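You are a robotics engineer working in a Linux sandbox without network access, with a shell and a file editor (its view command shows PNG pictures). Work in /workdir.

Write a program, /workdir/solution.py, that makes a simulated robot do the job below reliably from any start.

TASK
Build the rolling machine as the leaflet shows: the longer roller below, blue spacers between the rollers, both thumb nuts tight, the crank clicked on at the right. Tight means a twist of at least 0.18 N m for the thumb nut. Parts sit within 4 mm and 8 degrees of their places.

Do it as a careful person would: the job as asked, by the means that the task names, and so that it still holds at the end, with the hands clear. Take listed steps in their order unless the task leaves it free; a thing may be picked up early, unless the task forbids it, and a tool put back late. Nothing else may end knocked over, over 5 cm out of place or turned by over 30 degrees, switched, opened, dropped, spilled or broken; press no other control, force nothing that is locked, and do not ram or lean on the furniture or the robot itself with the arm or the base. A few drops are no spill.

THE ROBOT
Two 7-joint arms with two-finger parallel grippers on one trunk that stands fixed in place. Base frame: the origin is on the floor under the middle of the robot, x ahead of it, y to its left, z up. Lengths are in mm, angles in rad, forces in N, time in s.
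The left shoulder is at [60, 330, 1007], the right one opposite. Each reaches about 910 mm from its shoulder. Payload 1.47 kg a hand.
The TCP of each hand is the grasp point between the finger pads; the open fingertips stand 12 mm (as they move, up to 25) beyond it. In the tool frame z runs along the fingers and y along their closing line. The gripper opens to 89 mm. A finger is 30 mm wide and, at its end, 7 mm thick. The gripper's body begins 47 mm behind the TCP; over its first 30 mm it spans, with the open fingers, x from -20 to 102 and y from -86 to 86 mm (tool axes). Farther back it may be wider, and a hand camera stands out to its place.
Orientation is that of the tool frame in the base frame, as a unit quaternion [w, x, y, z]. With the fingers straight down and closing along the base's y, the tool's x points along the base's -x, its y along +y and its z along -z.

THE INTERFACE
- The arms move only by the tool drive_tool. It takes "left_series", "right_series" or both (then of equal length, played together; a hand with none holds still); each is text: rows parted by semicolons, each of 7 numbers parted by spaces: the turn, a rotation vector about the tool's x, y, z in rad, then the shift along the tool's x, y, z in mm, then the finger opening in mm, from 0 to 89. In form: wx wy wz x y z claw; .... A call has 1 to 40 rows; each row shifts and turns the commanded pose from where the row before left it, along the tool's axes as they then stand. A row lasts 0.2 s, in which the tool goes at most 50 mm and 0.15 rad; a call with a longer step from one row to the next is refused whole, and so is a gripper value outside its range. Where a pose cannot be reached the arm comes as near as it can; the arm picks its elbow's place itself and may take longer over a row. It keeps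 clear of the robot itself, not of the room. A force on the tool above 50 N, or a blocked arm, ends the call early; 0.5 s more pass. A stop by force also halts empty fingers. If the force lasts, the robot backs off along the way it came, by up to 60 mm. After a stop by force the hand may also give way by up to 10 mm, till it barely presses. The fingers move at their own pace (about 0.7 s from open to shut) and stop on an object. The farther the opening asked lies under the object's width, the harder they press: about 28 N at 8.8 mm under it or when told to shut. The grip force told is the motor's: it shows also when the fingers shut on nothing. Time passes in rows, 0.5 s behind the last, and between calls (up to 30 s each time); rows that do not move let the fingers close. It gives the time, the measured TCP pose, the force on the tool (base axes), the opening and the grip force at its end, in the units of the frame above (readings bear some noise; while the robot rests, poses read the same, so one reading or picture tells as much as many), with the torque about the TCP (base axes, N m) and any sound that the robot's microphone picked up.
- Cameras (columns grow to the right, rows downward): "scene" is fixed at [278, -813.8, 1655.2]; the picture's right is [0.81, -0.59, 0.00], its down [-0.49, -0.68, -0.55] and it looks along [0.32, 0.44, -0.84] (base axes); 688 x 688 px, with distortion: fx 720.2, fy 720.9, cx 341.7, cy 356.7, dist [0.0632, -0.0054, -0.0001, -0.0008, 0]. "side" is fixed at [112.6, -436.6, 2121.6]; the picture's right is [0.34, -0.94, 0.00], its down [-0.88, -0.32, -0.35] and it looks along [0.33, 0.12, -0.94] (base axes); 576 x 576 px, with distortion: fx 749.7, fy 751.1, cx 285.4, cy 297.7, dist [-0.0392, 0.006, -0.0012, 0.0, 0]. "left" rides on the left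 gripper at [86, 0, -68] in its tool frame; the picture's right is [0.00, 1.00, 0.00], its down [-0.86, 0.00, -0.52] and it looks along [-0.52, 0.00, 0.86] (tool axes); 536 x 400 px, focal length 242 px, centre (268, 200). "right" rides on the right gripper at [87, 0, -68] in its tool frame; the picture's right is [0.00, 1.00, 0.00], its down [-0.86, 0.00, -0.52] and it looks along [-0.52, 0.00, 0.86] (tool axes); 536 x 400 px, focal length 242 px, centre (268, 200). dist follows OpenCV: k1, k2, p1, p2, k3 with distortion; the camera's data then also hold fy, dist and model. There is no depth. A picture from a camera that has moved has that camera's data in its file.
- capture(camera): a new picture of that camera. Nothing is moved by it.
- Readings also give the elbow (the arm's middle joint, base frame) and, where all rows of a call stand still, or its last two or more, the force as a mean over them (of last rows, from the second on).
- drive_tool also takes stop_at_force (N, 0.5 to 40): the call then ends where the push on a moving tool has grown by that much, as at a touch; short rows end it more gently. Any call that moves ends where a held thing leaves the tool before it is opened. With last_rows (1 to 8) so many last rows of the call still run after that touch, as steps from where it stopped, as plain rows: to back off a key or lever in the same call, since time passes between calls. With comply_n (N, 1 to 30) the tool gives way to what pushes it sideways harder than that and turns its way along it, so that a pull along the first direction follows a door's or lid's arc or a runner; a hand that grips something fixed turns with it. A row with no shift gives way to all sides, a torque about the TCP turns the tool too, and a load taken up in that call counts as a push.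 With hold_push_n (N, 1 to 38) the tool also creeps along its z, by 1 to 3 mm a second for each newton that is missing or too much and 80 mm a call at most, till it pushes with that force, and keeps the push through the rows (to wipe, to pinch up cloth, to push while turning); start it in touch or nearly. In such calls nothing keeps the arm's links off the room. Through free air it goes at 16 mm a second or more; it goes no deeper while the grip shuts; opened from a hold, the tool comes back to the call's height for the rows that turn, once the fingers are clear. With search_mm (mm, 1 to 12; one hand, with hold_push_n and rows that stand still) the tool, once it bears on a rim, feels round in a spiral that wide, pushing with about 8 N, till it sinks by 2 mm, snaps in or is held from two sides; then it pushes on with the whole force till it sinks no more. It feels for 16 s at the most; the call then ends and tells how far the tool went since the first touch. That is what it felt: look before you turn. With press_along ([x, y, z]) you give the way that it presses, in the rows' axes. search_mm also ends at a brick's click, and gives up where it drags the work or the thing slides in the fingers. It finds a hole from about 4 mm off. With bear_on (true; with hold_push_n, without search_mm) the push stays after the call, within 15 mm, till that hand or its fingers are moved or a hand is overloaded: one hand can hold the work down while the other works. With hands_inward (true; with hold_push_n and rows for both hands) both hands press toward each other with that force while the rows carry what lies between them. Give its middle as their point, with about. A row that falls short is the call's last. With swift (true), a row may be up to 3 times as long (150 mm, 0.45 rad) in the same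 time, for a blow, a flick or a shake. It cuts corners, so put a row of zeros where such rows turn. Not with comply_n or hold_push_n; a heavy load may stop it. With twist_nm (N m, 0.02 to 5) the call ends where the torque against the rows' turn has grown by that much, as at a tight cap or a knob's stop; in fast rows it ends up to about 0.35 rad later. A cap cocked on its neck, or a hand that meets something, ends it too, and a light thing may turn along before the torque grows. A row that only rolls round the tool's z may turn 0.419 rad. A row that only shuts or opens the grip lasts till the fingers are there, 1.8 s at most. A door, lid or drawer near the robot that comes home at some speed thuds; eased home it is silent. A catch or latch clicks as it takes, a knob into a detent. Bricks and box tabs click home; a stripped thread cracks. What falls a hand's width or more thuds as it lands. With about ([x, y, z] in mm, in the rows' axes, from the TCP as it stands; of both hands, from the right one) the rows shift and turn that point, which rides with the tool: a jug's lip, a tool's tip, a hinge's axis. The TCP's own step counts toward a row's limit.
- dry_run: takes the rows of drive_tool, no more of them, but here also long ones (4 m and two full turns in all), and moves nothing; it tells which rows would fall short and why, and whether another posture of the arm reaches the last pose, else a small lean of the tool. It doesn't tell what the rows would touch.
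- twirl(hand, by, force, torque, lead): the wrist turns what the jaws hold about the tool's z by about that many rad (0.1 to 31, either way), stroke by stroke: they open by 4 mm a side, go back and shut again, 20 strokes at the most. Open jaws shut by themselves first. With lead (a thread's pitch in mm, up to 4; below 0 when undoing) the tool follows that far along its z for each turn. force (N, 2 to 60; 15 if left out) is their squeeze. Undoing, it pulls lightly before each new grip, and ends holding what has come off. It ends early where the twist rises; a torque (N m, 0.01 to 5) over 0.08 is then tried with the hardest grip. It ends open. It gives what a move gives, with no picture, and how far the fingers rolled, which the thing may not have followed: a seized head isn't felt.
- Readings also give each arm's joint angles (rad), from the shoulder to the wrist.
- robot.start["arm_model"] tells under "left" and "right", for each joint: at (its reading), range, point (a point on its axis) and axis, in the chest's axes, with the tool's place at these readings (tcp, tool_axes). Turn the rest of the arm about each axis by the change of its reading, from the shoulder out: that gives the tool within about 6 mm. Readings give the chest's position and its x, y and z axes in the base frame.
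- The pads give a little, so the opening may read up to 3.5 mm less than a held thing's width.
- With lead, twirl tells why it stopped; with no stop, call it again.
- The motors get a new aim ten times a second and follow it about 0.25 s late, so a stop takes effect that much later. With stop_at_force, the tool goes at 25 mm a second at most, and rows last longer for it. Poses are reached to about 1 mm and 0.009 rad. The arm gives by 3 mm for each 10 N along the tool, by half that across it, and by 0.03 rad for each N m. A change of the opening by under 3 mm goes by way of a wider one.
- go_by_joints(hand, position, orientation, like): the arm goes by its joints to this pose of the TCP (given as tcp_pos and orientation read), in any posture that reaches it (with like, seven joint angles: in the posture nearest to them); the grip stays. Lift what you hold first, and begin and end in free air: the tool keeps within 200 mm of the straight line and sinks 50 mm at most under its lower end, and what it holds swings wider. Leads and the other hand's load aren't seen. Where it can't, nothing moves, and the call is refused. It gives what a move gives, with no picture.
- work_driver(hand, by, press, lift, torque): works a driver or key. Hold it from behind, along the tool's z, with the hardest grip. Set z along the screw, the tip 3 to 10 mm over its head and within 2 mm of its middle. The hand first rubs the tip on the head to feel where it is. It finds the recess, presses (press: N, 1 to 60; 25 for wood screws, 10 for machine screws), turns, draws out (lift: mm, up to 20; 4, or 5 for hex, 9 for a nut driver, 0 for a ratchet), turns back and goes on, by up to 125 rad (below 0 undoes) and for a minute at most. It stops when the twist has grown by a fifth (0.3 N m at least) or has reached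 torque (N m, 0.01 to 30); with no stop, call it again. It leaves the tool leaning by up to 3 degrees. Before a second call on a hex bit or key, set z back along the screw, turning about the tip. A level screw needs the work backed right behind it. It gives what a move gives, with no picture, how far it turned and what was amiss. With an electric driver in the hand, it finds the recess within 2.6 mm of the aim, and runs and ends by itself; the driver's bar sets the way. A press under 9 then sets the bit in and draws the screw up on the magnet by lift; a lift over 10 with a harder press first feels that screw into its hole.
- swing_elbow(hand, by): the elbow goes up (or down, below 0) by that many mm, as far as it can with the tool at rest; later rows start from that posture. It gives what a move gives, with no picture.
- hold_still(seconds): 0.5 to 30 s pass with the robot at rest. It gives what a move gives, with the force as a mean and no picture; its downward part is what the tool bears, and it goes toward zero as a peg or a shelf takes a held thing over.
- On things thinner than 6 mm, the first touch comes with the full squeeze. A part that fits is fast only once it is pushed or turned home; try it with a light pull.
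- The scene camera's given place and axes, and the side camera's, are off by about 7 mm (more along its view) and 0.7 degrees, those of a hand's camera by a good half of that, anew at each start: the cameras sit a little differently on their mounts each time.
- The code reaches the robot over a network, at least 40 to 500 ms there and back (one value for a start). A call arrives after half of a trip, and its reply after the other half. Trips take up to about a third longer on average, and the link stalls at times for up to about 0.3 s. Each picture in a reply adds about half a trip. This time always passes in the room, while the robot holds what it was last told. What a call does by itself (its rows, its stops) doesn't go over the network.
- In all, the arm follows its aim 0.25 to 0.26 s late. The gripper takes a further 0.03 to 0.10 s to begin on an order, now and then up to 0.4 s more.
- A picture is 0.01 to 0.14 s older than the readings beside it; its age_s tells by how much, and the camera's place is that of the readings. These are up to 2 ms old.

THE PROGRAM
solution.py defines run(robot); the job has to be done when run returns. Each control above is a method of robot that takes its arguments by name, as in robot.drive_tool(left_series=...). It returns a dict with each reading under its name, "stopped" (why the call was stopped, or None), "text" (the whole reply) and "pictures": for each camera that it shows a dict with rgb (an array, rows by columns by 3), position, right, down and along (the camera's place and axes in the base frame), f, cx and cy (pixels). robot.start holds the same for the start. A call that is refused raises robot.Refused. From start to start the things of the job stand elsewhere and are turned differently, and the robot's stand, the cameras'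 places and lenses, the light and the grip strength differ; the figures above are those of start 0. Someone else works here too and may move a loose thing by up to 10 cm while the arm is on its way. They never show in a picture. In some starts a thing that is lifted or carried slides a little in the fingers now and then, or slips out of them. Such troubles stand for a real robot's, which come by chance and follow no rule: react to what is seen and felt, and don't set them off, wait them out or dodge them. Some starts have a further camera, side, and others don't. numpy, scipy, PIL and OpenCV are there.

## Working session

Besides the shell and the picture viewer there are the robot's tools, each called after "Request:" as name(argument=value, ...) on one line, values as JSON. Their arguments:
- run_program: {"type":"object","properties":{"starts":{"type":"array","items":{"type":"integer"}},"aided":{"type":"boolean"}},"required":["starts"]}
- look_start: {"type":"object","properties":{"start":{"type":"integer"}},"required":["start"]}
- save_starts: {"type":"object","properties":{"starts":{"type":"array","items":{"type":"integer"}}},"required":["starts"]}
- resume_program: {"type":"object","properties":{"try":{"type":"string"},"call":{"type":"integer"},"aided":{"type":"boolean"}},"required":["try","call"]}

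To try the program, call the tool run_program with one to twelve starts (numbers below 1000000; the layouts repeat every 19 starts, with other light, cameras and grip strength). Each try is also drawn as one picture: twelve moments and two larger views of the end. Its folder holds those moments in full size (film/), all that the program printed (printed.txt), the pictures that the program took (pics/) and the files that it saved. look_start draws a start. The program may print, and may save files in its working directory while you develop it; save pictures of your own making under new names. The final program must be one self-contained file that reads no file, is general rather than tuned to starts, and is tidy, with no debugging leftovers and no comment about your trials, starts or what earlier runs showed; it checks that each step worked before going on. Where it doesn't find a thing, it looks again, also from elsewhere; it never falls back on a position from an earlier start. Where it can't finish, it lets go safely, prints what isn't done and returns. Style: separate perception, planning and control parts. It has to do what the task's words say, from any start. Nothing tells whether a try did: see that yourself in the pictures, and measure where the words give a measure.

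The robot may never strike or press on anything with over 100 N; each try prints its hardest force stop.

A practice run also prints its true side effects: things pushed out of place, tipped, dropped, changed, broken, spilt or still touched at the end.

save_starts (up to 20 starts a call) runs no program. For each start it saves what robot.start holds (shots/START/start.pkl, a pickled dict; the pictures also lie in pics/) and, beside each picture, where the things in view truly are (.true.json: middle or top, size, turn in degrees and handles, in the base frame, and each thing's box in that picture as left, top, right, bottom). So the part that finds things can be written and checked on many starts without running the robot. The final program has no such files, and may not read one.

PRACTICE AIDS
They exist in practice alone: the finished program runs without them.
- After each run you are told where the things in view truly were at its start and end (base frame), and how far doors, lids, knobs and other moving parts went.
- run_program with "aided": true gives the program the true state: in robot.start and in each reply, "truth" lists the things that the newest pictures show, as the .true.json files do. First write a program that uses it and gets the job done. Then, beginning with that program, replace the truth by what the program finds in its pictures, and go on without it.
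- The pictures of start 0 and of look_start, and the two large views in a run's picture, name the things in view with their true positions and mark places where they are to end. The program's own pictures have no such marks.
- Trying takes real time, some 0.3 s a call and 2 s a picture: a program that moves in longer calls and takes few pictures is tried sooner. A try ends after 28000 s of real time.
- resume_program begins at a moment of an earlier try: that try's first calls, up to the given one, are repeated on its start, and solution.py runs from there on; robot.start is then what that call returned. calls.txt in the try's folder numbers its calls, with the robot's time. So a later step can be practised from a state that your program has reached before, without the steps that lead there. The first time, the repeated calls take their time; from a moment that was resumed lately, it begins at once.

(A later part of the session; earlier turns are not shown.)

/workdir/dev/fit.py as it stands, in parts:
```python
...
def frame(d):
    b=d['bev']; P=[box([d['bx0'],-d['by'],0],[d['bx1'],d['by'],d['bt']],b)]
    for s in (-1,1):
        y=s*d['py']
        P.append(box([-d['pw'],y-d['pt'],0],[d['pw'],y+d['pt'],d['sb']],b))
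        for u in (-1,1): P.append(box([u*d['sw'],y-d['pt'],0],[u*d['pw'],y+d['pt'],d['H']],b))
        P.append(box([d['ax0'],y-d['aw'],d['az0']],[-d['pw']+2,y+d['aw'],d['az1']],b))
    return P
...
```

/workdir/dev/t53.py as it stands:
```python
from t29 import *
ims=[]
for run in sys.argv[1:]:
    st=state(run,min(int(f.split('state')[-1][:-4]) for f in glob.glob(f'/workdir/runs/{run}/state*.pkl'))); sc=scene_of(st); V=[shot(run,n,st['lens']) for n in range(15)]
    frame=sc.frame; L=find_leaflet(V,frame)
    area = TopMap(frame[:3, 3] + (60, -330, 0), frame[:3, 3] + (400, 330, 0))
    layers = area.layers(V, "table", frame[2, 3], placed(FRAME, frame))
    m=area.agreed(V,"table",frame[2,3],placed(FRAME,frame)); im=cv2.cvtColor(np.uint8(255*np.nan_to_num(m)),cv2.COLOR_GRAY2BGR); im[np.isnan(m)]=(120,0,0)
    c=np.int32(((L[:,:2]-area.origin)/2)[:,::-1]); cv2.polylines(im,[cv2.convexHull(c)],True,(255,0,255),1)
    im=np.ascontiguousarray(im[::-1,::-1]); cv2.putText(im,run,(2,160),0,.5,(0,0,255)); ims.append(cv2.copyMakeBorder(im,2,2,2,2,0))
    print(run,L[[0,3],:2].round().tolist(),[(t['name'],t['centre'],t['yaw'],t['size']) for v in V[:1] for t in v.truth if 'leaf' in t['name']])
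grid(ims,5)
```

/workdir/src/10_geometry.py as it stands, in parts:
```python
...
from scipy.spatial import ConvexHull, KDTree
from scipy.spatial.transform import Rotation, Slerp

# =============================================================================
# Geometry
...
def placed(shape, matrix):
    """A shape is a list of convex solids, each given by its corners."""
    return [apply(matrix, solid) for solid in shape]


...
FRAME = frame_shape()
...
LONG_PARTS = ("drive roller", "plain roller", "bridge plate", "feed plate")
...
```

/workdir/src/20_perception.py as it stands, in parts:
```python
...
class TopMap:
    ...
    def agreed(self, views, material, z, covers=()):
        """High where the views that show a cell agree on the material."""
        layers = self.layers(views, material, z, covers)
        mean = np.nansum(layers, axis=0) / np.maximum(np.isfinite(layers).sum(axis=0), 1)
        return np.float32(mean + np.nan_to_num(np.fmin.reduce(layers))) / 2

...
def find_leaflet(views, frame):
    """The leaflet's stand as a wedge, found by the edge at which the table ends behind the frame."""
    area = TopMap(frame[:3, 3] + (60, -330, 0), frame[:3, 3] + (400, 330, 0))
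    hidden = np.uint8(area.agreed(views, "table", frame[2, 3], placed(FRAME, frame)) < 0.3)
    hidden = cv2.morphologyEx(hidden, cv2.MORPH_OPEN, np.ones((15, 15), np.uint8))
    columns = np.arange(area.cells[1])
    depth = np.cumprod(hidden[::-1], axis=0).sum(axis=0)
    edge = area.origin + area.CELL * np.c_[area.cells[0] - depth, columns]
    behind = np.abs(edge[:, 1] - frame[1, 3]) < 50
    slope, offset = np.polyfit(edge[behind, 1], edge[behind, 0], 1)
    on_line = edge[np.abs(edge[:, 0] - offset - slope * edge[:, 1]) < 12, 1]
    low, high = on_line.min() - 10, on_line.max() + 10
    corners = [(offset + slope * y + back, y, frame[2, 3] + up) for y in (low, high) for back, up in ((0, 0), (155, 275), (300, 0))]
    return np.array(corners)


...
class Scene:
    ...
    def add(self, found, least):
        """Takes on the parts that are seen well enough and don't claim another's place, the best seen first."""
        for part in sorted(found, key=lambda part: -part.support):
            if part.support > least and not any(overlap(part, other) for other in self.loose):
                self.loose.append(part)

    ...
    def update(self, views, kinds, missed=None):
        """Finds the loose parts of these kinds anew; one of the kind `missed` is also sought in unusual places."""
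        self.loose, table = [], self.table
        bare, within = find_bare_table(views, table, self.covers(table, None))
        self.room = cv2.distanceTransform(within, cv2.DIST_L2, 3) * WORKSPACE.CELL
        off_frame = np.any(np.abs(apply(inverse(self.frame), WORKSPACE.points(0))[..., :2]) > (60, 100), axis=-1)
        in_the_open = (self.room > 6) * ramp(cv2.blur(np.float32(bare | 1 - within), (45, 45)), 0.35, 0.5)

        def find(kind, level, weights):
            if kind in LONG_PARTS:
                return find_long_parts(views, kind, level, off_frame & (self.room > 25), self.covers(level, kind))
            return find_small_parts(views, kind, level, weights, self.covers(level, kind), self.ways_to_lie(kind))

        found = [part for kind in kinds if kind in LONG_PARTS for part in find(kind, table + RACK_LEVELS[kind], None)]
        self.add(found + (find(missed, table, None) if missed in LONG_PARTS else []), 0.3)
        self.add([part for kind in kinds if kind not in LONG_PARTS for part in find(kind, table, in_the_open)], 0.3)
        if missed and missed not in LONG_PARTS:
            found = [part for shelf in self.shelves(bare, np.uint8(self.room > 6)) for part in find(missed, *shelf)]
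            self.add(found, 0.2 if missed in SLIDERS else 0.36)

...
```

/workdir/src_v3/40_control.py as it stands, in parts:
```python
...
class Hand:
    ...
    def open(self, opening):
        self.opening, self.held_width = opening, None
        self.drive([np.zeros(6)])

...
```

View /workdir/pics/a.png

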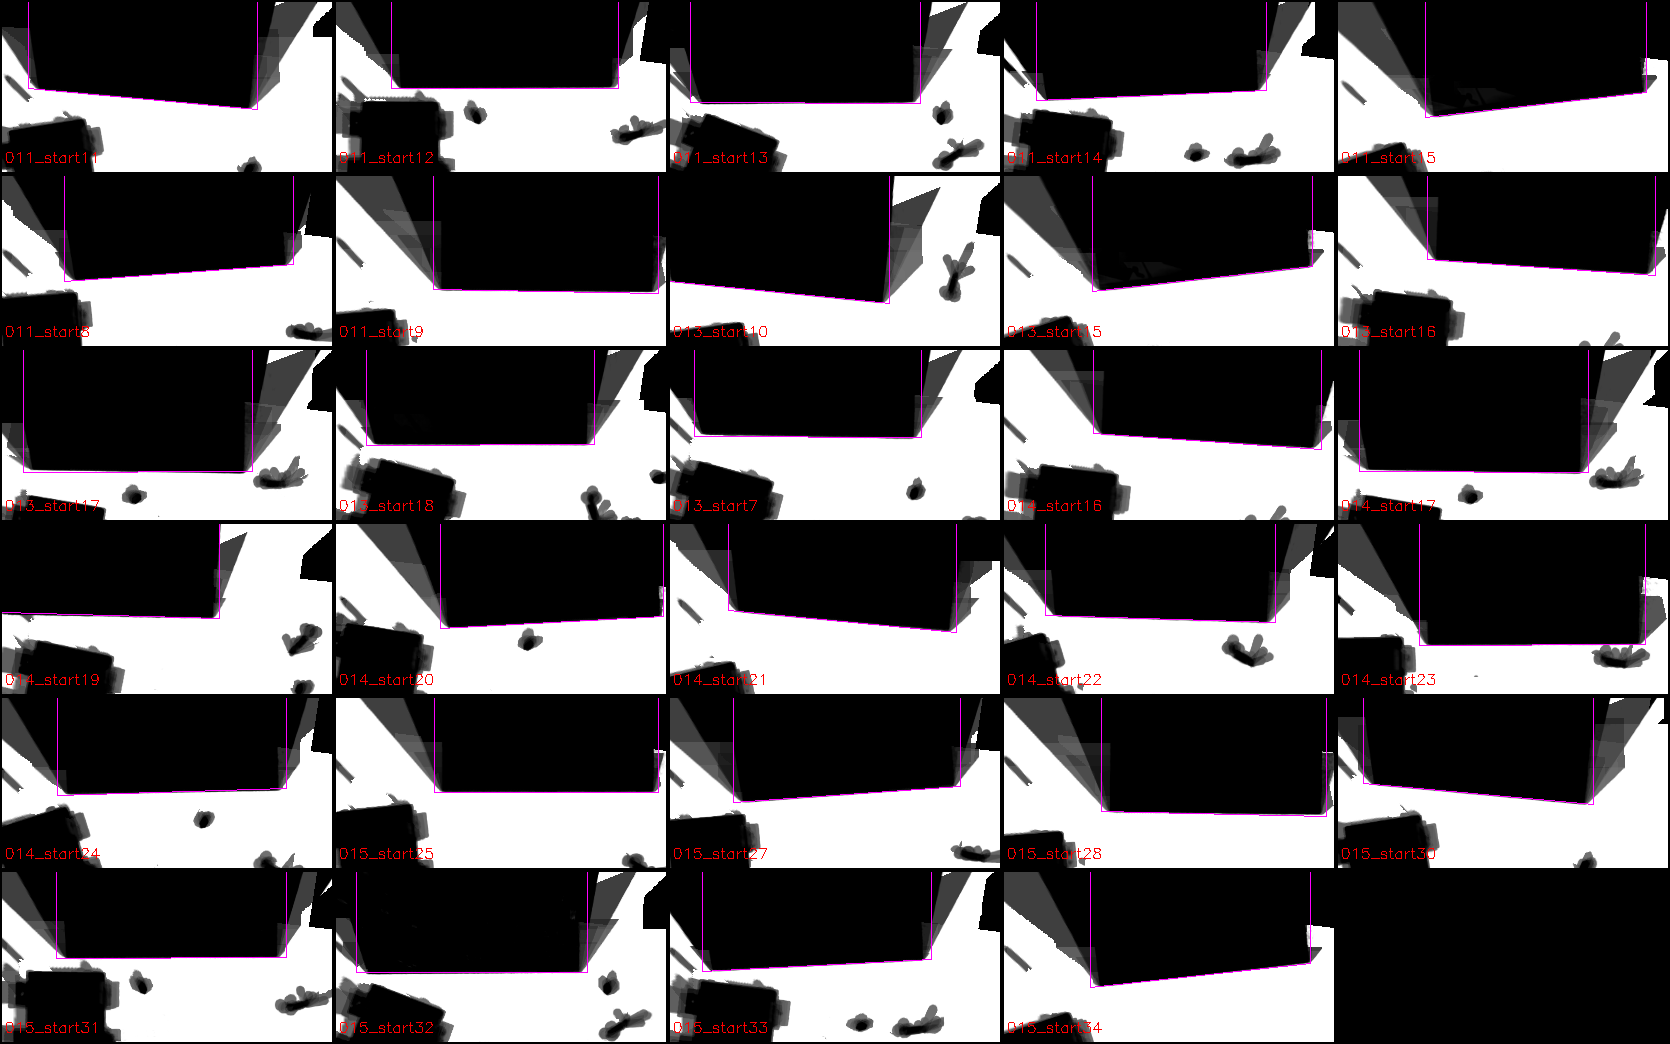

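```bash
cd /workdir && python3 - <<'E'
p='src/20_perception.py'; s=open(p).read()
s=s.replace('''    hidden = np.uint8(area.agreed(views, "table", frame[2, 3], placed(FRAME, frame)) < 0.3)''','''    hidden = np.uint8(area.agreed(views, "table", frame[2, 3], placed(FRAME, frame)) < 0.2)''')
s=s.replace('''    behind = np.abs(edge[:, 1] - frame[1, 3]) < 50
    slope, offset = np.polyfit(edge[behind, 1], edge[behind, 0], 1)
''','''    behind = edge[np.abs(edge[:, 1] - frame[1, 3]) < 90]
    slope = theilslopes(behind[:, 0], behind[:, 1])[0]
    offset = np.median(behind[:, 0] - slope * behind[:, 1])
''')
s=s.replace('''    low, high = on_line.min() - 10, on_line.max() + 10''','''    low, high = on_line.min() - 8, on_line.max() + 8''')
s=s.replace('''        self.add(found + (find(missed, table, None) if missed in LONG_PARTS else []), 0.3)''','''        self.add(found + (find(missed, table, None) if missed in LONG_PARTS else []), 0.25)''')
open(p,'w').write(s)
p='src/10_geometry.py'; s=open(p).read()
s=s.replace('''from scipy.spatial.transform import Rotation, Slerp
''','''from scipy.spatial.transform import Rotation, Slerp
from scipy.stats import theilslopes
''')
open(p,'w').write(s)
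E
cd dev; OMP_NUM_THREADS=1 python3 t53.py $(cd ../runs; ls -d 014* 013* 015* 011_start1[1-5] 011_start[89]) | awk '{printf "%s %s %s %s %s; ",$1,$2,$3,$4,$5}'; echo; sh mk.sh dev/scatter.py
```

```text
011_start11 [[697.0, -475.0], [738.0, -25.0]]; 011_start12 [[787.0, -533.0], [787.0, -85.0]]; 011_start13 [[758.0, -415.0], [758.0, 29.0]]; 011_start14 [[832.0, -490.0], [813.0, -36.0]]; 011_start15 [[831.0, -537.0], [780.0, -103.0]]; 011_start8 [[782.0, -498.0], [749.0, -50.0]]; 011_start9 [[732.0, -563.0], [732.0, -119.0]]; 013_start10 [[706.0, -459.0], [747.0, -15.0]]; 013_start15 [[829.0, -537.0], [781.0, -105.0]]; 013_start16 [[715.0, -550.0], [743.0, -104.0]]; 013_start17 [[767.0, -465.0], [767.0, -19.0]]; 013_start18 [[771.0, -433.0], [771.0, 15.0]]; 013_start7 [[787.0, -418.0], [787.0, 24.0]]; 014_start16 [[715.0, -550.0], [743.0, -104.0]]; 014_start17 [[765.0, -467.0], [772.0, -21.0]]; 014_start19 [[822.0, -401.0], [829.0, 37.0]]; 014_start20 [[826.0, -624.0], [803.0, -184.0]]; 014_start21 [[695.0, -490.0], [736.0, -42.0]]; 014_start22 [[764.0, -509.0], [778.0, -57.0]]; 014_start23 [[821.0, -532.0], [821.0, -90.0]]; 014_start24 [[824.0, -534.0], [824.0, -82.0]]; 015_start25 [[771.0, -564.0], [771.0, -122.0]]; 015_start27 [[784.0, -497.0], [751.0, -49.0]]; 015_start28 [[727.0, -563.0], [732.0, -119.0]]; 015_start30 [[696.0, -476.0], [739.0, -24.0]]; 015_start31 [[789.0, -532.0], [789.0, -84.0]]; 015_start32 [[758.0, -417.0], [758.0, 29.0]]; 015_start33 [[835.0, -491.0], [811.0, -39.0]]; 015_start34 [[828.0, -532.0], [778.0, -98.0]]; 
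1859 solution.py
```

Request:
run_program(starts=[2,5,9], aided=true)

```text
start 2: the program ran to its end; ended at 1667 s after 723 calls; force stops 0; side effects: roller crank on the floor; picture: runs/016_start2/film.png
truly, at the start (base frame, mm): drive roller middle [329.0, -52.0, 762.0], turned -167.0 degrees; plain roller middle [395.0, -27.0, 762.0], turned -167.0 degrees; bridge plate middle [472.0, -10.0, 764.0], turned -77.0 degrees; feed plate middle [565.0, 12.0, 768.0], turned -77.0 degrees; gap spacer middle [382.0, -332.0, 747.0], turned -106.0 degrees; pressure block middle [330.0, -258.0, 749.0], turned 68.0 degrees; gap spacer middle [457.0, -400.0, 747.0], turned 37.0 degrees; pressure block middle [383.0, -433.0, 749.0], turned -23.0 degrees; crank middle [521.0, -412.0, 761.0], turned -73.0 degrees; thumb nut middle [313.0, -571.0, 747.0], turned 119.0 degrees; thumb nut middle [454.0, -496.0, 747.0], turned -94.0 degrees; parts rack middle [455.0, -14.0, 750.0], turned -77.0 degrees; chimney middle [455.0, 198.0, 771.0], turned -90.0 degrees; roof spot middle [370.0, 205.0, 746.0], turned -90.0 degrees; window panel middle [465.0, 229.0, 767.0], turned -90.0 degrees; roof spot middle [310.0, 205.0, 746.0], turned -90.0 degrees
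truly, at the end (base frame, mm): drive roller middle [510.0, -258.0, 810.0], turned 180.0 degrees; plain roller middle [510.0, -250.0, 840.0], turned 180.0 degrees; bridge plate middle [509.0, -249.0, 871.0], turned -90.0 degrees; feed plate middle [457.0, -250.0, 826.0], turned -90.0 degrees; gap spacer middle [510.0, -167.0, 825.0], turned 90.0 degrees; pressure block middle [510.0, -333.0, 857.0], turned -90.0 degrees; gap spacer middle [510.0, -333.0, 825.0], turned 90.0 degrees; pressure block middle [510.0, -167.0, 857.0], turned -90.0 degrees; crank middle [427.0, -486.0, 10.0], turned 28.0 degrees; thumb nut middle [491.0, -333.0, 882.0], turned 25.0 degrees; thumb nut middle [529.0, -167.0, 882.0], turned -137.0 degrees; door panel middle [465.0, 329.0, 776.0], turned -90.0 degrees; roof spot middle [310.0, 325.0, 746.0], turned -90.0 degrees; roof spot middle [310.0, 265.0, 746.0], turned -90.0 degrees; roof spot middle [370.0, 325.0, 746.0], turned -90.0 degrees; roof spot middle [370.0, 265.0, 746.0], turned -90.0 degrees
The left pressure block: none is known that can be taken.
The left pressure block: the hand met something.
The right pressure block: it sticks in the slot.
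The crank: none is known that can be taken.
IMPASSE no crank is found
The machine is built.

start 5: the program ran to its end; ended at 1698 s after 689 calls; force stops 0; side effects: none; picture: runs/016_start5/film.png
truly, at the start (base frame, mm): drive roller middle [487.0, -126.0, 762.0], turned -163.0 degrees; plain roller middle [551.0, -96.0, 762.0], turned -163.0 degrees; bridge plate middle [627.0, -73.0, 764.0], turned -73.0 degrees; feed plate middle [718.0, -45.0, 768.0], turned -73.0 degrees; gap spacer middle [388.0, -456.0, 747.0], turned -88.0 degrees; pressure block middle [759.0, -375.0, 749.0], turned 61.0 degrees; gap spacer middle [512.0, -520.0, 747.0], turned 120.0 degrees; pressure block middle [515.0, -562.0, 749.0], turned -91.0 degrees; crank middle [664.0, -508.0, 761.0], turned -117.0 degrees; thumb nut middle [406.0, -625.0, 747.0], turned -98.0 degrees; thumb nut middle [486.0, -622.0, 747.0], turned -75.0 degrees
truly, at the end (base frame, mm): drive roller middle [610.0, -308.0, 810.0], turned -180.0 degrees; plain roller middle [610.0, -300.0, 840.0], turned 180.0 degrees; bridge plate middle [611.0, -301.0, 871.0], turned -90.0 degrees; feed plate middle [557.0, -301.0, 826.0], turned -90.0 degrees; gap spacer middle [610.0, -217.0, 825.0], turned -90.0 degrees; pressure block middle [610.0, -217.0, 856.0], turned 90.0 degrees; gap spacer middle [610.0, -383.0, 825.0], turned 90.0 degrees; pressure block middle [610.0, -383.0, 857.0], turned -90.0 degrees; crank middle [610.0, -417.0, 789.0], turned 180.0 degrees; thumb nut middle [557.0, -324.0, 755.0], turned 116.0 degrees; thumb nut middle [629.0, -217.0, 882.0], turned 68.0 degrees; roof spot middle [410.0, 275.0, 746.0], turned -90.0 degrees; roof spot middle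 [410.0, 215.0, 746.0], turned -90.0 degrees; roof spot middle [470.0, 275.0, 746.0], turned -90.0 degrees; roof spot middle [470.0, 215.0, 746.0], turned -90.0 degrees; roof spot middle [410.0, 155.0, 746.0], turned -90.0 degrees
The left pressure block: none is known that can be taken.
The right pressure block: the hand met something.
The right pressure block: it sticks in the slot.
The left thumb nut: it has slid in the fingers.
The right thumb nut: none is known that can be taken.
IMPASSE no thumb nut is found
The crank: none is known that can be taken.
The machine is built.

start 9: the program ran to its end; ended at 1174 s after 531 calls; force stops 0; side effects: none; picture: runs/016_start9/film.png
truly, at the start (base frame, mm): drive roller middle [390.0, 3.0, 762.0], turned -175.0 degrees; plain roller middle [459.0, 18.0, 762.0], turned -175.0 degrees; bridge plate middle [538.0, 25.0, 764.0], turned -85.0 degrees; feed plate middle [633.0, 32.0, 768.0], turned -85.0 degrees; gap spacer middle [342.0, -376.0, 747.0], turned -87.0 degrees; pressure block middle [404.0, -379.0, 749.0], turned 173.0 degrees; gap spacer middle [393.0, -421.0, 747.0], turned -76.0 degrees; pressure block middle [404.0, -154.0, 749.0], turned -112.0 degrees; crank middle [561.0, -448.0, 761.0], turned -112.0 degrees; thumb nut middle [421.0, -472.0, 747.0], turned -78.0 degrees; thumb nut middle [455.0, -568.0, 747.0], turned -3.0 degrees; parts rack middle [521.0, 23.0, 750.0], turned -85.0 degrees; chimney middle [505.0, 198.0, 771.0], turned -90.0 degrees
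truly, at the end (base frame, mm): drive roller middle [560.0, -258.0, 810.0], turned -180.0 degrees; plain roller middle [561.0, -249.0, 840.0], turned 180.0 degrees; bridge plate middle [559.0, -251.0, 871.0], turned -90.0 degrees; feed plate middle [508.0, -251.0, 826.0], turned -90.0 degrees; gap spacer middle [560.0, -167.0, 825.0], turned -90.0 degrees; pressure block middle [560.0, -333.0, 856.0], turned 90.0 degrees; gap spacer middle [560.0, -333.0, 825.0], turned -90.0 degrees; pressure block middle [560.0, -167.0, 856.0], turned -90.0 degrees; crank middle [560.0, -367.0, 789.0], turned 179.0 degrees; thumb nut middle [496.0, -366.0, 747.0], turned -66.0 degrees; thumb nut middle [579.0, -167.0, 882.0], turned 14.0 degrees; roof spot middle [360.0, 325.0, 746.0], turned -90.0 degrees; roof spot middle [360.0, 265.0, 746.0], turned -90.0 degrees; roof spot middle [420.0, 325.0, 746.0], turned -90.0 degrees; roof spot middle [420.0, 265.0, 746.0], turned -90.0 degrees; roof spot middle [360.0, 205.0, 746.0], turned -90.0 degrees
The left pressure block: none is known that can be taken.
The right thumb nut: none is known that can be taken.
IMPASSE no thumb nut is found
The crank: none is known that can be taken.
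The machine is built.
```

```bash
cd /workdir && for s in 2 5 9; do echo "=== $s"; grep -vE "^ +#|SHOW" runs/016_start$s/log.txt | awk '/SCATTERED/{f=1} f' | grep -vE "above|  frame|presence|MARK|pushed|in hand" | cut -c1-230; done
```

```text
=== 2
SCATTERED pressure block [-35.31  42.6 ] 912.50
  plan pressure block <[ 384.2 -432.8  740.1] [ 0.   0.  67.4]> <[ 384.2 -432.8  772.1] [  99.8 -149.8   -0. ]> 14 30
  seen pressure block 0.82 0.85 <[-0.1  0.6 -0.1] [0.  0.  1.1]>
  seen pressure block 0.85 0.85 <[ 0.  -0.4 -0.2] [ 0.   0.  -1.9]>
  gripped 14.00 <[ 0.9 -0.1  0.1] [-0.  -0.2 -0.2]>
SCATTERED pressure block [-59.37  53.96] 918.00
  plan thumb nut <[ 314.  -570.5  740.3] [0. 0. 0.]> <[ 314.  -570.5  768.1] [173.9 -46.6   0. ]> 27.50 43.50
  seen thumb nut 0.73 0.94 <[-0.6  0.3  0.2] [0. 0. 0.]>
  seen thumb nut 0.69 0.96 <[ 0.2 -0.2  0.2] [0. 0. 0.]>
  gripped 28.10 <[-0.3 -0.4  1.1] [-0.2  0.2 -0. ]>
SCATTERED thumb nut [-97.79 -61.47] 870.60
  plan thumb nut <[ 456.  -494.8  740.8] [0. 0. 0.]> <[ 456.  -494.8  768.6] [173.9 -46.6   0. ]> 27.50 43.50
  seen thumb nut 0.73 0.92 <[-0.5 -0.5  0.1] [0. 0. 0.]>
  seen thumb nut 0.67 0.93 <[ 0.2 -0.3  0.3] [0. 0. 0.]>
  gripped 28.20 <[-0.5  0.5 -0.6] [ 0.1 -0.4  0.3]>
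SCATTERED thumb nut [-30.13 -94.41] 943.90
STEP (pressure block 1)
MISHAP pressure block 1 none is known that can be taken
survey ((pressure block <[ 356.7 -140.9  747.4] [65.2 75.3 75.3]> 0.70) (pressure block <[ 463.7 -194.3  759.6] [ 3.5 90.  -3.5]> 0.44))
  plan pressure block <[ 356.7 -140.9  747.4] [65.2 75.3 75.3]> <[ 365.6 -139.7  767.4] [179.5  12.9   0. ]> 23.80 39.80 <[ 483.  -495.7  747.3] [78.2 53.  53. ]> <[ 483.  -495.7  747.3] [78.2 53.  53. ]>
  seen pressure block 0.93 0.75 <[-0.  -0.1 -0.3] [ 0.  -0.3 -0. ]>
  seen pressure block 0.85 0.88 <[-0.2 -0.4 -0. ] [ 0.  -0.1 -0. ]>
MISHAP pressure block 1 the hand met something
survey ((pressure block <[ 355.7 -141.6  747.2] [63.8 77.2 77.2]> 0.64) (pressure block <[ 463.6 -196.3  759.2] [-11.4  89.5  11.4]> 0.49))
  plan pressure block <[ 355.7 -141.6  747.2] [63.8 77.2 77.2]> <[ 364.5 -139.8  767.3] [114.6 138.8   0. ]> 18.00 34.00 <[ 499.9 -501.9  747.3] [ 59.2 -83.1 -83.1]> <[ 499.9 -501.9  747.3] [ 59.2 -83.1 -83.1]>
  seen pressure block 0.76 0.84 <[-0.5 -0.1  1.5] [0.  1.3 0. ]>
  seen pressure block 0.80 0.91 <[ 0.9 -0.3 -0.7] [ 0.  -4.1 -0. ]>
  gripped 17.90 <[-0.4 -0.2  0.2] [-0.1  0.1  0.1]>
  laid 25.83
  plan pressure block <[ 499.9 -501.9  747.3] [ 59.2 -83.1 -83.1]> <[ 479.7 -495.   769.4] [150.2 -25.2  78.2]> 23.80 39.80 <[ 493.6 -499.8  743.3] [  10.2  -14.3 -108.4]> <[ 491.4 -499.   740.4] [  -0.     0.  -109.1]>
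  seen pressure block 0.69 0.84 <[-2.  -0.1  0.7] [ 0.  -0.2 -0. ]>
  seen pressure block 0.65 0.86 <[-0.2 -0.3 -0.1] [0.  0.6 0. ]>
  gripped 23.70 <[-1.   0.3 -0.5] [-0.1  0.2 -0.1]>
  laid 25.11
  plan pressure block <[ 491.4 -499.   740.4] [  -0.     0.  -109.1]> <[ 491.4 -499.   772.4] [ 104.4 -146.6   -0. ]> 14 30
  seen pressure block 0.72 0.86 <[-0.8  4.5 -0.1] [-0.  -0.   0.7]>
  seen pressure block 0.89 0.88 <[-0.2 -0.2 -0.2] [-0.  -0.   1.3]>
  gripped 13.90 <[-0.2  0.5 -0.1] [ 0.1  0.1 -0. ]>
STEP (pressure block -1)
  plan pressure block <[ 463.6 -196.3  759.2] [-11.4  89.5  11.4]> <[ 467.8 -197.5  778.4] [-150.2  -50.2  -54.7]> 19.03 29.03 <[ 485.1 -492.6  752.3] [ 35.6  84.8 -35.6]> <[ 485.1 -492.6  752.3] [ 35.6  84.8 -35.6]>
  seen pressure block 0.29 0.56 <[ 0.  -0.3  0.3] [-1.1  0.   0. ]>
  seen pressure block 0.24 0.62 <[ 0.1 -0.6 -0.1] [-4.5  0.   0. ]>
  gripped 20.50 <[ 0.2 -0.1 -0.3] [0.1 0.  0. ]>
  laid 26.49
  plan pressure block <[ 485.1 -492.6  752.3] [ 35.6  84.8 -35.6]> <[ 485.5 -493.   771.6] [132.5 -55.6  69. ]> 13.80 29.80 <[ 489.1 -498.4  765.2] [ 22.3 163.6  -2.9]> <[ 491.4 -499.   740.4] [  0.   -0.  164.5]>
  seen pressure block 0.51 0.84 <[ 0. -4. 15.] [-147.8   -0.     0. ]>
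  plan pressure block <[ 492.8 -506.1  752.3] [-78.2  63.1  78.2]> <[ 492.6 -505.5  771.6] [ -82.3 -102.   -42.8]> 13.80 29.80 <[ 489.2 -498.3  765.2] [ 25.5 163.2  -3.4]> <[ 491.4 -499.   740.4] [ -0.   -0.  162.2]>
  seen pressure block 0.36 0.51 <[ 0.  -1.3  0.6] [-10.9   0.    0. ]>
  seen pressure block 0.39 0.61 <[ 0.1 -1.   0.2] [-1.4  0.   0. ]>
  gripped 14.10 <[-0.4 -0.3  0.3] [ 0.  -0.   0.1]>
  laid 26.19
  plan pressure block <[ 491.4 -499.   740.4] [ -0.   -0.  162.2]> <[ 491.4 -499.   772.4] [-177.8   27.8   -0. ]> 14 30
  seen pressure block 0.82 0.83 <[-4.4 -0.1 -0. ] [ 0.   0.  -1.1]>
  seen pressure block 0.87 0.87 <[0.2 0.1 0.2] [-0.  -0.   0.5]>
  gripped 14.00 <[-0.1  0.6 -1.3] [ 0.   0.  -0.1]>
MISHAP pressure block -1 it sticks in the slot
  laid 23.84
survey ((pressure block <[ 504.6 -502.5  752.2] [-117.6   18.5  117.6]> 0.52))
  plan pressure block <[ 504.6 -502.5  752.2] [-117.6   18.5  117.6]> <[ 488.  -497.2  771.5] [150.9 -23.7  78.6]> 13.80 29.80 <[ 493.6 -499.7  747.8] [-21.2   3.3 160.9]> <[ 491.4 -499.   740.4] [ -0.   -0.  162.1]>
  seen pressure block 0.49 0.78 <[ 0.1 -0.  -1.3] [ 2.5  0.  -0. ]>
  seen pressure block 0.48 0.85 <[ 0.2 -0.1 -0.1] [-1.  0.  0.]>
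  gripped 14.60 <[ 0.2  0.6 -0.2] [ 0.1 -0.   0.1]>
  laid 25.78
  plan pressure block <[ 491.4 -499.   740.4] [ -0.   -0.  162.1]> <[ 491.4 -499.   772.4] [-177.8   27.9   -0. ]> 14 30
  seen pressure block 0.68 0.85 <[-1.7 -1.3 -0.1] [ 0.   0.  -0.4]>
  seen pressure block 0.86 0.86 <[ 0.9 -0.1 -0.1] [ 0.   0.  -0.3]>
  gripped 13.80 <[ 0.4 -0.2  0.2] [-0.2 -0.2  0. ]>
STEP (bridge plate 0)
  plan bridge plate <[474.9  -7.9 760.3] [ 0.  0. 13.]> <[474.9  -7.9 777. ] [112.  140.9   0. ]> 56 74
  seen bridge plate 0.91 0.92 <[ 0.2 -0.1 -0.8] [0.  0.  0.1]>
  seen bridge plate 0.91 0.93 <[-0.1  0.1  0.1] [0. 0. 0.]>
  gripped 56.10 <[-0.1  0.1 -0.2] [0.  0.  0.1]>
STEP (thumb nut 1)
  plan thumb nut <[ 382.6 -593.6  740.6] [0. 0. 0.]> <[ 382.6 -593.6  768.4] [173.9 -46.6   0. ]> 27.50 43.50
  seen thumb nut 0.73 0.94 <[-0.2  0.   0.1] [0. 0. 0.]>
  seen thumb nut 0.70 0.94 <[ 0.1 -0.2  0.3] [0. 0. 0.]>
  gripped 27.20 <[-0.4  0.4 -0.5] [0.  0.1 0.1]>
  tight at 2.32
STEP (thumb nut -1)
  plan thumb nut <[ 317.5 -456.3  754.2] [180.   0.   0.]> <[ 323.5 -466.8  769.1] [ -64.3 -111.3  -33.5]> 26.80 42.80 <[ 498.5 -503.1  756.8] [  29.3 -109.5  -61.5]> <[ 498.7 -503.3  753.8] [ 25.4 -94.6 -69.3]>
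  seen thumb nut 0.55 0.95 <[-0.   0.1 -0.1] [0. 0. 0.]>
  seen thumb nut 0.60 0.96 <[-0.1 -0.2 -0.1] [0. 0. 0.]>
  gripped 27.30 <[-0.7 -0.2  0. ] [-0.1  0.3 -0. ]>
  laid 25.33
  plan thumb nut <[ 498.7 -503.3  753.8] [ 25.4 -94.6 -69.3]> <[ 485.5 -495.6  773. ] [143.5 -38.4  74.7]> 26.80 42.80 <[ 493.6 -499.   749.8] [  7.9 -13.6 -59.6]> <[ 491.4 -499.   740.4] [  0.   0. -60.]>
  seen thumb nut 0.82 0.75 <[ 0.4 -0.2 -4.4] [ 0.4  0.6 -0. ]>
  seen thumb nut 0.82 0.84 <[-0.1  0.  -0. ] [-0.6 -1.   0. ]>
  gripped 27.90 <[-0.2 -0.2  0.8] [ 0.2  0.1 -0.1]>
  laid 26.39
  plan thumb nut <[ 491.4 -499.   740.4] [  0.   0. -60.]> <[ 491.4 -499.   768.2] [-173.9   46.6    0. ]> 27.50 43.50
  seen thumb nut 0.74 0.94 <[2.8 5.2 0.1] [0. 0. 0.]>
  seen thumb nut 0.67 0.94 <[0.4 0.  0.3] [0. 0. 0.]>
  gripped 27.50 <[ 0.2 -0.1  0.8] [ 0.1 -0.3  0.1]>
  searched 9.63
  tight at -0.10
STEP (feed plate 0)
  plan feed plate <[567.1  13.6 760.6] [ 0.  0. 13.]> <[581.7 -51.3 793. ] [-177.1  -20.2  -15.5]> 6 20
  seen feed plate 0.80 0.99 <[ 0.  -0.2 -0.7] [0.  0.  0.3]>
  seen feed plate 0.77 0.99 <[-0.2  0.1 -0.2] [ 0.   0.  -0.3]>
  gripped 6.20 <[ 0.5 -0.1 -0.1] [-0.  -0.   0.2]>
  seen crank 0.72 0.84 <[ 0.6 -1.  -0.1] [0.  0.  1.5]>
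  seen crank 0.67 0.89 <[-0.4  0.9 -0.2] [ 0.   0.  -1.2]>
  gripped 17.50 <[-0.1 -0.3  0. ] [-0.1  0.  -0. ]>
SCATTERED crank [   8.87 -140.69] 963.20
STEP (crank 0)
MISHAP crank 0 none is known that can be taken
survey ()
survey ()
survey ()
IMPASSE no crank is found
=== 5
SCATTERED pressure block [-38.68   2.16] 911.90
  plan pressure block <[ 757.2 -376.   740. ] [  0.    0.  148.2]> <[ 757.2 -376.   772. ] [ 49.3 173.1   0. ]> 14 30
  seen pressure block 0.95 0.85 <[ 0.  -1.  -0.1] [0.  0.  2.5]>
  seen pressure block 0.97 0.91 <[-0.1  0.2 -0.2] [0.  0.  0.4]>
  gripped 14.10 <[0.4 0.3 0. ] [-0.1 -0.2  0.1]>
SCATTERED pressure block [-22.16 -54.19] 943.90
  plan thumb nut <[ 405.7 -626.4  740.9] [0. 0. 0.]> <[ 405.7 -626.4  768.7] [173.9 -46.6   0. ]> 27.50 43.50
  seen thumb nut 0.73 0.97 <[0.7 1.  0.2] [0. 0. 0.]>
  seen thumb nut 0.64 0.97 <[ 0.1 -0.2  0.4] [0. 0. 0.]>
  gripped 27.40 <[-0.5 -0.2  0.7] [ 0.1  0.3 -0. ]>
SCATTERED thumb nut [-111.62 -126.62] 894.60
  plan thumb nut <[ 484.9 -623.8  740.8] [0. 0. 0.]> <[ 484.9 -623.8  768.6] [173.9 -46.6   0. ]> 27.50 43.50
  seen thumb nut 0.67 0.96 <[0.8 1.  0.1] [0. 0. 0.]>
  seen thumb nut 0.61 0.97 <[ 0.  -0.2  0.3] [0. 0. 0.]>
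  gripped 26.70 <[ 0.7 -0.4  0.3] [ 0.   0.  -0.1]>
SCATTERED thumb nut [-100.15   79.1 ] 884.00
STEP (pressure block 1)
MISHAP pressure block 1 none is known that can be taken
survey ((pressure block <[ 478.5 -233.1  739.6] [0.  0.  9.6]> 0.73) (pressure block <[ 571.9 -297.   747.9] [0.  0.  8.3]> 0.55))
  plan pressure block <[ 478.5 -233.1  739.6] [0.  0.  9.6]> <[ 469.8 -234.6  770.2] [-162.4  -13.6  -67.3]> 13.80 29.80 <[ 589.2 -550.9  740.3] [  0.    0.  -20.4]> <[ 589.2 -550.9  740.3] [  0.    0.  -20.4]>
  seen pressure block 0.57 0.77 <[-0.5  1.2 -0. ] [0.  0.  1.2]>
  seen pressure block 0.48 0.82 <[ 1.5  0.2 -0.1] [ 0.   0.  -1.3]>
  gripped 13.80 <[-0.4  0.6 -0.1] [0.3 0.1 0. ]>
  laid 26.49
  plan pressure block <[ 589.2 -550.9  740.3] [  0.    0.  -20.4]> <[ 589.2 -550.9  772.3] [177.1 -31.9   0. ]> 14 30
  seen pressure block 0.74 0.87 <[ 0.7 -1.7 -0.1] [ 0.   0.  -0.2]>
  seen pressure block 0.78 0.86 <[ 0.1  0.2 -0.2] [0.  0.  0.1]>
  gripped 13.90 <[-0.6  0.1 -0.8] [-0.3  0.3  0.1]>
STEP (pressure block -1)
  plan pressure block <[ 571.9 -297.   747.9] [0.  0.  8.3]> <[ 568.2 -297.5  778.7] [-175.4  -12.7  -30.9]> 13.80 23.80 <[ 589.2 -550.9  740.3] [  0.    0.  -21.7]> <[ 589.2 -550.9  740.3] [  0.    0.  -21.7]>
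  seen pressure block 0.51 0.75 <[ 1.  -0.4 -0.1] [ 0.  0. -1.]>
  seen pressure block 0.60 0.77 <[-0.   0.4 -0.1] [ 0.   0.  -1.6]>
MISHAP pressure block -1 the hand met something
survey ((pressure block <[ 561.1 -297.   759.4] [-4.7 89.9  4.7]> 0.47))
  plan pressure block <[ 561.1 -297.   759.4] [-4.7 89.9  4.7]> <[ 561.6 -296.9  778.7] [-157.1   -8.2  -81.8]> 13.80 29.80 <[ 586.9 -551.1  765.2] [ -8.6 164.8   1.1]> <[ 589.2 -550.9  740.3] [   0.     0.  -174.1]>
  seen pressure block 0.42 0.66 <[ 0.  -0.6 -0.1] [-3.1  0.   0. ]>
  seen pressure block 0.32 0.59 <[ 0.1 -0.   0.1] [-0.7  0.   0. ]>
  gripped 14.20 <[-0.2  0.3  0. ] [ 0.2 -0.1  0.2]>
  laid 25.01
  plan pressure block <[ 589.2 -550.9  740.3] [   0.     0.  -174.1]> <[ 589.2 -550.9  772.3] [-179.8   -9.3   -0. ]> 14 30
  seen pressure block 0.77 0.83 <[-2.4 -0.9  0. ] [ 0.   0.  -2.6]>
  seen pressure block 0.76 0.89 <[0.1 0.4 0.1] [-0.  -0.   3.1]>
  gripped 13.90 <[-0.4 -0.5  0.4] [0.  0.  0.1]>
MISHAP pressure block -1 it sticks in the slot
  laid 24.73
survey ((pressure block <[ 600.3 -551.5  752.3] [ 124.8    5.4 -124.8]> 0.66))
  plan pressure block <[ 600.3 -551.5  752.3] [ 124.8    5.4 -124.8]> <[ 583.  -553.   771.6] [-157.5   -6.8  -82. ]> 13.80 29.80 <[ 591.6 -550.7  747.8] [  22.9    1.  -173.6]> <[ 589.2 -550.9  740.3] [   0.     0.  -175.1]>
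  seen pressure block 0.56 0.83 <[ 0.1 -0.6 -0.2] [ 1.5  0.  -0. ]>
  seen pressure block 0.63 0.84 <[ 0.2 -1.  -0.1] [-4.6  0.   0. ]>
  gripped 14.20 <[ 0.4 -0.1  0. ] [-0.  -0.3 -0. ]>
  laid 25.96
  plan pressure block <[ 589.2 -550.9  740.3] [   0.     0.  -175.1]> <[ 589.2 -550.9  772.3] [-179.8   -7.7   -0. ]> 14 30
  seen pressure block 0.88 0.84 <[-2.6 -0.1 -0.1] [ 0.   0.  -1.3]>
  seen pressure block 0.93 0.88 <[ 0.2  0.3 -0.1] [-0.  -0.   2.6]>
  gripped 13.90 <[-0.9 -0.1  0.4] [-0.3  0.1 -0.1]>
STEP (bridge plate 0)
  plan bridge plate <[625.6 -74.2 760. ] [ 0.  0. 17.]> <[625.6 -74.2 776.6] [107.  144.7   0. ]> 56 74
  seen bridge plate 0.96 0.96 <[0.1 0.8 0.1] [0. 0. 0.]>
  seen bridge plate 0.96 0.97 <[-0.  -0.1 -0.1] [0. 0. 0.]>
  gripped 56.00 <[0.1 0.1 0.3] [ 0.  -0.2 -0.1]>
STEP (thumb nut 1)
  plan thumb nut <[ 505.3 -224.1  740.4] [0. 0. 0.]> <[ 505.3 -224.1  768.2] [  0. 180.   0.]> 27.50 43.50
  seen thumb nut 0.89 0.96 <[-0.2  0.7  0.3] [0. 0. 0.]>
  seen thumb nut 0.84 0.96 <[-0.5  0.1  0.4] [0. 0. 0.]>
  gripped 27.40 <[0.2 0.1 0. ] [-0.1  0.   0. ]>
MISHAP thumb nut 1 it has slid in the fingers
  laid 28.67
survey ((thumb nut <[ 506.4 -224.7  740.3] [0. 0. 0.]> 0.65))
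survey ((thumb nut <[ 506.6 -224.9  740.4] [0. 0. 0.]> 0.70))
survey ((thumb nut <[ 506.6 -224.9  740.4] [0. 0. 0.]> 0.70))
  plan thumb nut <[ 506.6 -224.9  740.4] [0. 0. 0.]> <[ 506.6 -224.9  768.2] [  0. 180.   0.]> 27.50 43.50
  seen thumb nut 0.84 0.95 <[-0.6  0.4  0.3] [0. 0. 0.]>
  seen thumb nut 0.82 0.97 <[-0.4  0.2  0.6] [0. 0. 0.]>
  gripped 27.00 <[-0.3 -1.3  0.1] [ 0.3 -0.1  0.1]>
  tight at 0.51
STEP (thumb nut -1)
MISHAP thumb nut -1 none is known that can be taken
survey ()
survey ()
survey ()
IMPASSE no thumb nut is found
STEP (feed plate 0)
  plan feed plate <[716.3 -46.2 759.4] [ 0.  0. 17.]> <[ 735.4 -109.9  791.7] [-175.9  -26.3  -15.4]> 6 20
  seen feed plate 0.70 1.00 <[-0.2  0.4 -0.1] [0.  0.  0.1]>
  seen feed plate 0.57 0.99 <[-0.8  0.6 -0.6] [ 0.  0. -0.]>
  gripped 5.90 <[ 0.2 -0.4  0.1] [ 0.  -0.1 -0.2]>
  seen crank 0.67 0.92 <[0.4 0.2 0. ] [ 0.   0.  -0.6]>
  seen crank 0.57 0.89 <[0.3 0.2 0.1] [0.  0.  0.1]>
  gripped 21.70 <[ 0.7 -0.   0.5] [0.2 0.  0. ]>
SCATTERED crank [   6.42 -152.24] 866.20
STEP (crank 0)
MISHAP crank 0 none is known that can be taken
survey ((crank <[ 594.2 -454.1  751.3] [ 70.1 -70.1 -73.7]> 0.61))
  plan crank <[ 594.2 -454.1  751.3] [ 70.1 -70.1 -73.7]> <[ 554.2 -496.   769.3] [158.4  -4.1  82.5]> 17.58 33.58 <[ 574.6 -535.   742.9] [ 14.7  -3.9 -35.8]> <[ 571.8 -539.5  740.3] [  0.  -0. -36.]>
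  seen crank 0.88 0.93 <[-0.2 -0.1 -0.2] [ 0.  -0.7  0. ]>
  seen crank 0.89 0.94 <[ 0.2 -0.4 -0.5] [ 0.  -0.5  0. ]>
  gripped 17.80 <[-0.2  0.3 -0. ] [0.1 0.4 0.2]>
  laid 24.78
  plan crank <[ 571.8 -539.5  740.3] [  0.  -0. -36.]> <[ 565.  -534.5  771.2] [147.3 -47.8  61. ]> 22 40
  seen crank 0.74 0.92 <[-0.5  3.7 -0.2] [0.  0.  2.9]>
  seen crank 0.73 0.93 <[ 0.6  0.3 -0.5] [-0.  -0.  -0.4]>
  gripped 21.90 <[-0.1  0.6 -0. ] [ 0.   0.1 -0. ]>
  pressed to -3.15 snap
  pulled to -3.05
=== 9
SCATTERED pressure block [-118.39 -197.4 ] 889.30
  plan pressure block <[ 403.6 -153.8  739.9] [  0.    0.  -20.4]> <[ 403.6 -153.8  771.9] [ 31.9 177.1   0. ]> 14 30
  seen pressure block 0.97 0.85 <[-0.8  0.3 -0.1] [ 0.   0.  -1.4]>
  seen pressure block 0.97 0.89 <[ 0.2 -0.1 -0.1] [ 0.   0.  -0.2]>
  gripped 13.90 <[0.3 0.1 0.8] [ 0.  0. -0.]>
SCATTERED pressure block [-126.65 -186.12] 857.90
  plan thumb nut <[ 455.7 -567.8  740.9] [0. 0. 0.]> <[ 455.7 -567.8  768.7] [173.9 -46.6   0. ]> 27.50 43.50
  seen thumb nut 0.70 0.95 <[-0.   0.2  0.2] [0. 0. 0.]>
  seen thumb nut 0.61 0.96 <[ 0.3 -0.1  0.2] [0. 0. 0.]>
  gripped 28.10 <[-0.3 -0.3  0.4] [ 0.1  0.1 -0. ]>
SCATTERED thumb nut [-104.97  -20.02] 896.40
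  plan thumb nut <[ 421.1 -471.5  741.1] [0. 0. 0.]> <[ 421.1 -471.5  768.9] [173.9 -46.6   0. ]> 27.50 43.50
  seen thumb nut 0.68 0.96 <[ 0.1 -0.1  0.2] [0. 0. 0.]>
  seen thumb nut 0.62 0.95 <[ 0.2 -0.3  0.2] [0. 0. 0.]>
  gripped 27.20 <[ 0.1 -0.3  0.6] [-0.  -0.1 -0.1]>
SCATTERED thumb nut [ -66.03 -121.28] 902.20
STEP (pressure block 1)
MISHAP pressure block 1 none is known that can be taken
survey ((pressure block <[ 410.3 -409.9  747.4] [82.2 43.4 43.4]> 0.79) (pressure block <[ 438.1 -362.6  747.1] [74.9 59.7 59.7]> 0.71))
  plan pressure block <[ 410.3 -409.9  747.4] [82.2 43.4 43.4]> <[ 426.8 -421.2  771.1] [ -40.1 -130.   -16.6]> 23.80 39.80 <[ 490.8 -501.4  744.9] [   4.6  -20.2 -153.1]> <[ 489.8 -499.3  740.5] [  -0.    -0.  -154.3]>
  seen pressure block 0.62 0.87 <[ 0.7 -0.1  0.6] [ 0. -1. -0.]>
  seen pressure block 0.64 0.89 <[-0.4 -0.3 -0. ] [0.  0.2 0. ]>
  gripped 23.60 <[ 0.3 -0.3 -0.4] [0.1 0.1 0. ]>
  laid 25.97
  plan pressure block <[ 489.8 -499.3  740.5] [  -0.    -0.  -154.3]> <[ 489.8 -499.3  772.5] [175.5  40.   -0. ]> 14 30
  seen pressure block 0.98 0.85 <[ 0.9  2.3 -0.1] [0.  0.  0.5]>
  seen pressure block 0.97 0.89 <[ 0.  -0.1 -0.2] [0.  0.  0.1]>
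  gripped 13.80 <[-0.1  0.  -0.2] [-0.1 -0.4  0.1]>
STEP (pressure block -1)
  plan pressure block <[ 438.1 -362.6  747.1] [74.9 59.7 59.7]> <[ 434.8 -361.9  769.2] [153.7 -17.3  80. ]> 23.80 39.80 <[ 488.1 -497.8  760.7] [152.2  66.4   8.7]> <[ 489.8 -499.3  740.5] [ 0.   0.  47.2]>
  seen pressure block 0.51 0.80 <[ 0.7 -0.1  1.3] [ 0.  -0.6 -0. ]>
  seen pressure block 0.49 0.85 <[-0.8 -0.3 -0.3] [ 0.  -0.7 -0. ]>
  gripped 23.50 <[-0.   0.4 -0.2] [-0.2 -0.1  0.1]>
  laid 25.70
  plan pressure block <[ 489.8 -499.3  740.5] [ 0.   0.  47.2]> <[ 489.8 -499.3  772.5] [-165.  -72.    0.]> 14 30
  seen pressure block 0.97 0.85 <[ 3.6 -4.5 -0.1] [-0.   0.   3.8]>
  seen pressure block 0.99 0.90 <[-0.1  0.1 -0.2] [-0.   0.   1.2]>
  gripped 14.00 <[-0.4  0.5 -0.1] [ 0.1 -0.1  0.1]>
STEP (bridge plate 0)
  plan bridge plate <[538.1  25.4 760.5] [0.  0.  4.7]> <[538.1  25.4 777.1] [122.  132.4   0. ]> 56 74
  seen bridge plate 0.98 0.94 <[-0.6  0.5 -0.4] [0. 0. 0.]>
  seen bridge plate 0.99 0.95 <[ 0.1 -0.   0. ] [ 0.  0. -0.]>
  gripped 55.80 <[ 0.   0.1 -0.1] [ 0.  -0.2 -0.1]>
STEP (thumb nut 1)
  plan thumb nut <[ 469.2 -237.8  740.4] [0. 0. 0.]> <[ 469.2 -237.8  768.2] [  0. 180.   0.]> 27.50 43.50
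  seen thumb nut 0.89 0.95 <[-0.8  0.1  0.3] [0. 0. 0.]>
  seen thumb nut 0.88 0.97 <[-0.5 -0.1  0.5] [0. 0. 0.]>
  gripped 27.10 <[0.3 0.8 0.7] [ 0.   0.  -0.3]>
  tight at 1.81
STEP (thumb nut -1)
MISHAP thumb nut -1 none is known that can be taken
survey ()
survey ()
survey ()
IMPASSE no thumb nut is found
STEP (feed plate 0)
  plan feed plate <[632.2  33.1 760.1] [0.  0.  4.6]> <[637.2 -33.2 792.5] [-178.8   -7.2  -15.6]> 6 20
  seen feed plate 0.55 0.99 <[ 0.1  0.5 -0.7] [0.  0.  0.2]>
  seen feed plate 0.67 0.99 <[-0.3 -0.  -0.1] [ 0.   0.  -0.5]>
  gripped 6.00 <[-0.2  0.4 -0.4] [ 0.  -0.3  0. ]>
  seen crank 0.73 0.92 <[0.6 0.1 0.1] [0.  0.  0.1]>
  seen crank 0.62 0.91 <[0.  0.  0.1] [ 0.   0.  -0.1]>
  gripped 21.40 <[-0.7  0.4  0.8] [0.  0.  0.2]>
SCATTERED crank [ -51.55 -209.26] 887.60
STEP (crank 0)
MISHAP crank 0 none is known that can be taken
survey ((crank <[ 542.2 -459.7  751.6] [-89.  -17.9  22.5]> 0.63))
  plan crank <[ 542.2 -459.7  751.6] [-89.  -17.9  22.5]> <[ 538.3 -451.6  769.6] [175.5  40.1   0. ]> 18.00 34.00 <[ 541.4 -530.3  751.6] [-83.6 -41.4  45.8]> <[ 541.4 -530.3  751.6] [-83.6 -41.4  45.8]>
  seen crank 0.81 0.93 <[0.9 0.2 0.2] [-0.  -0.4  0. ]>
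  seen crank 0.76 0.93 <[-0.1  0.7 -0. ] [-0.  -0.1  0. ]>
  gripped 19.90 <[-0.4  0.2 -0.1] [0.1 0.  0. ]>
  laid 25.95
  plan crank <[ 541.4 -530.3  751.6] [-83.6 -41.4  45.8]> <[ 535.  -472.7  769.5] [140.6 -43.3  73.2]> 17.58 33.58 <[ 519.2 -490.8  743.1] [-14.4   4.9 -31.1]> <[ 522.1 -489.   740.5] [  0.   -0.  -31.3]>
  seen crank 0.82 0.90 <[ 1.7  0.2 -0.5] [-0. -0.  0.]>
  seen crank 0.74 0.93 <[ 0.1  0.8 -0.1] [-0. -0.  0.]>
  gripped 18.00 <[-1.6 -0.6 -0.2] [-0.2 -0.1 -0.3]>
  laid 25.25
  plan crank <[ 522.1 -489.   740.5] [  0.   -0.  -31.3]> <[ 514.9 -484.6  771.4] [150.4 -42.1  62.3]> 22 40
  seen crank 0.67 0.93 <[-2.  -5.5 -0.3] [-0. -0. -0.]>
  seen crank 0.70 0.93 <[-0.4 -0.3 -0.9] [0.  0.  0.5]>
  gripped 21.70 <[ 0.3 -0.5  0. ] [-0.1 -0.1 -0.1]>
  pressed to -3.23 snap
  pulled to -3.13
```

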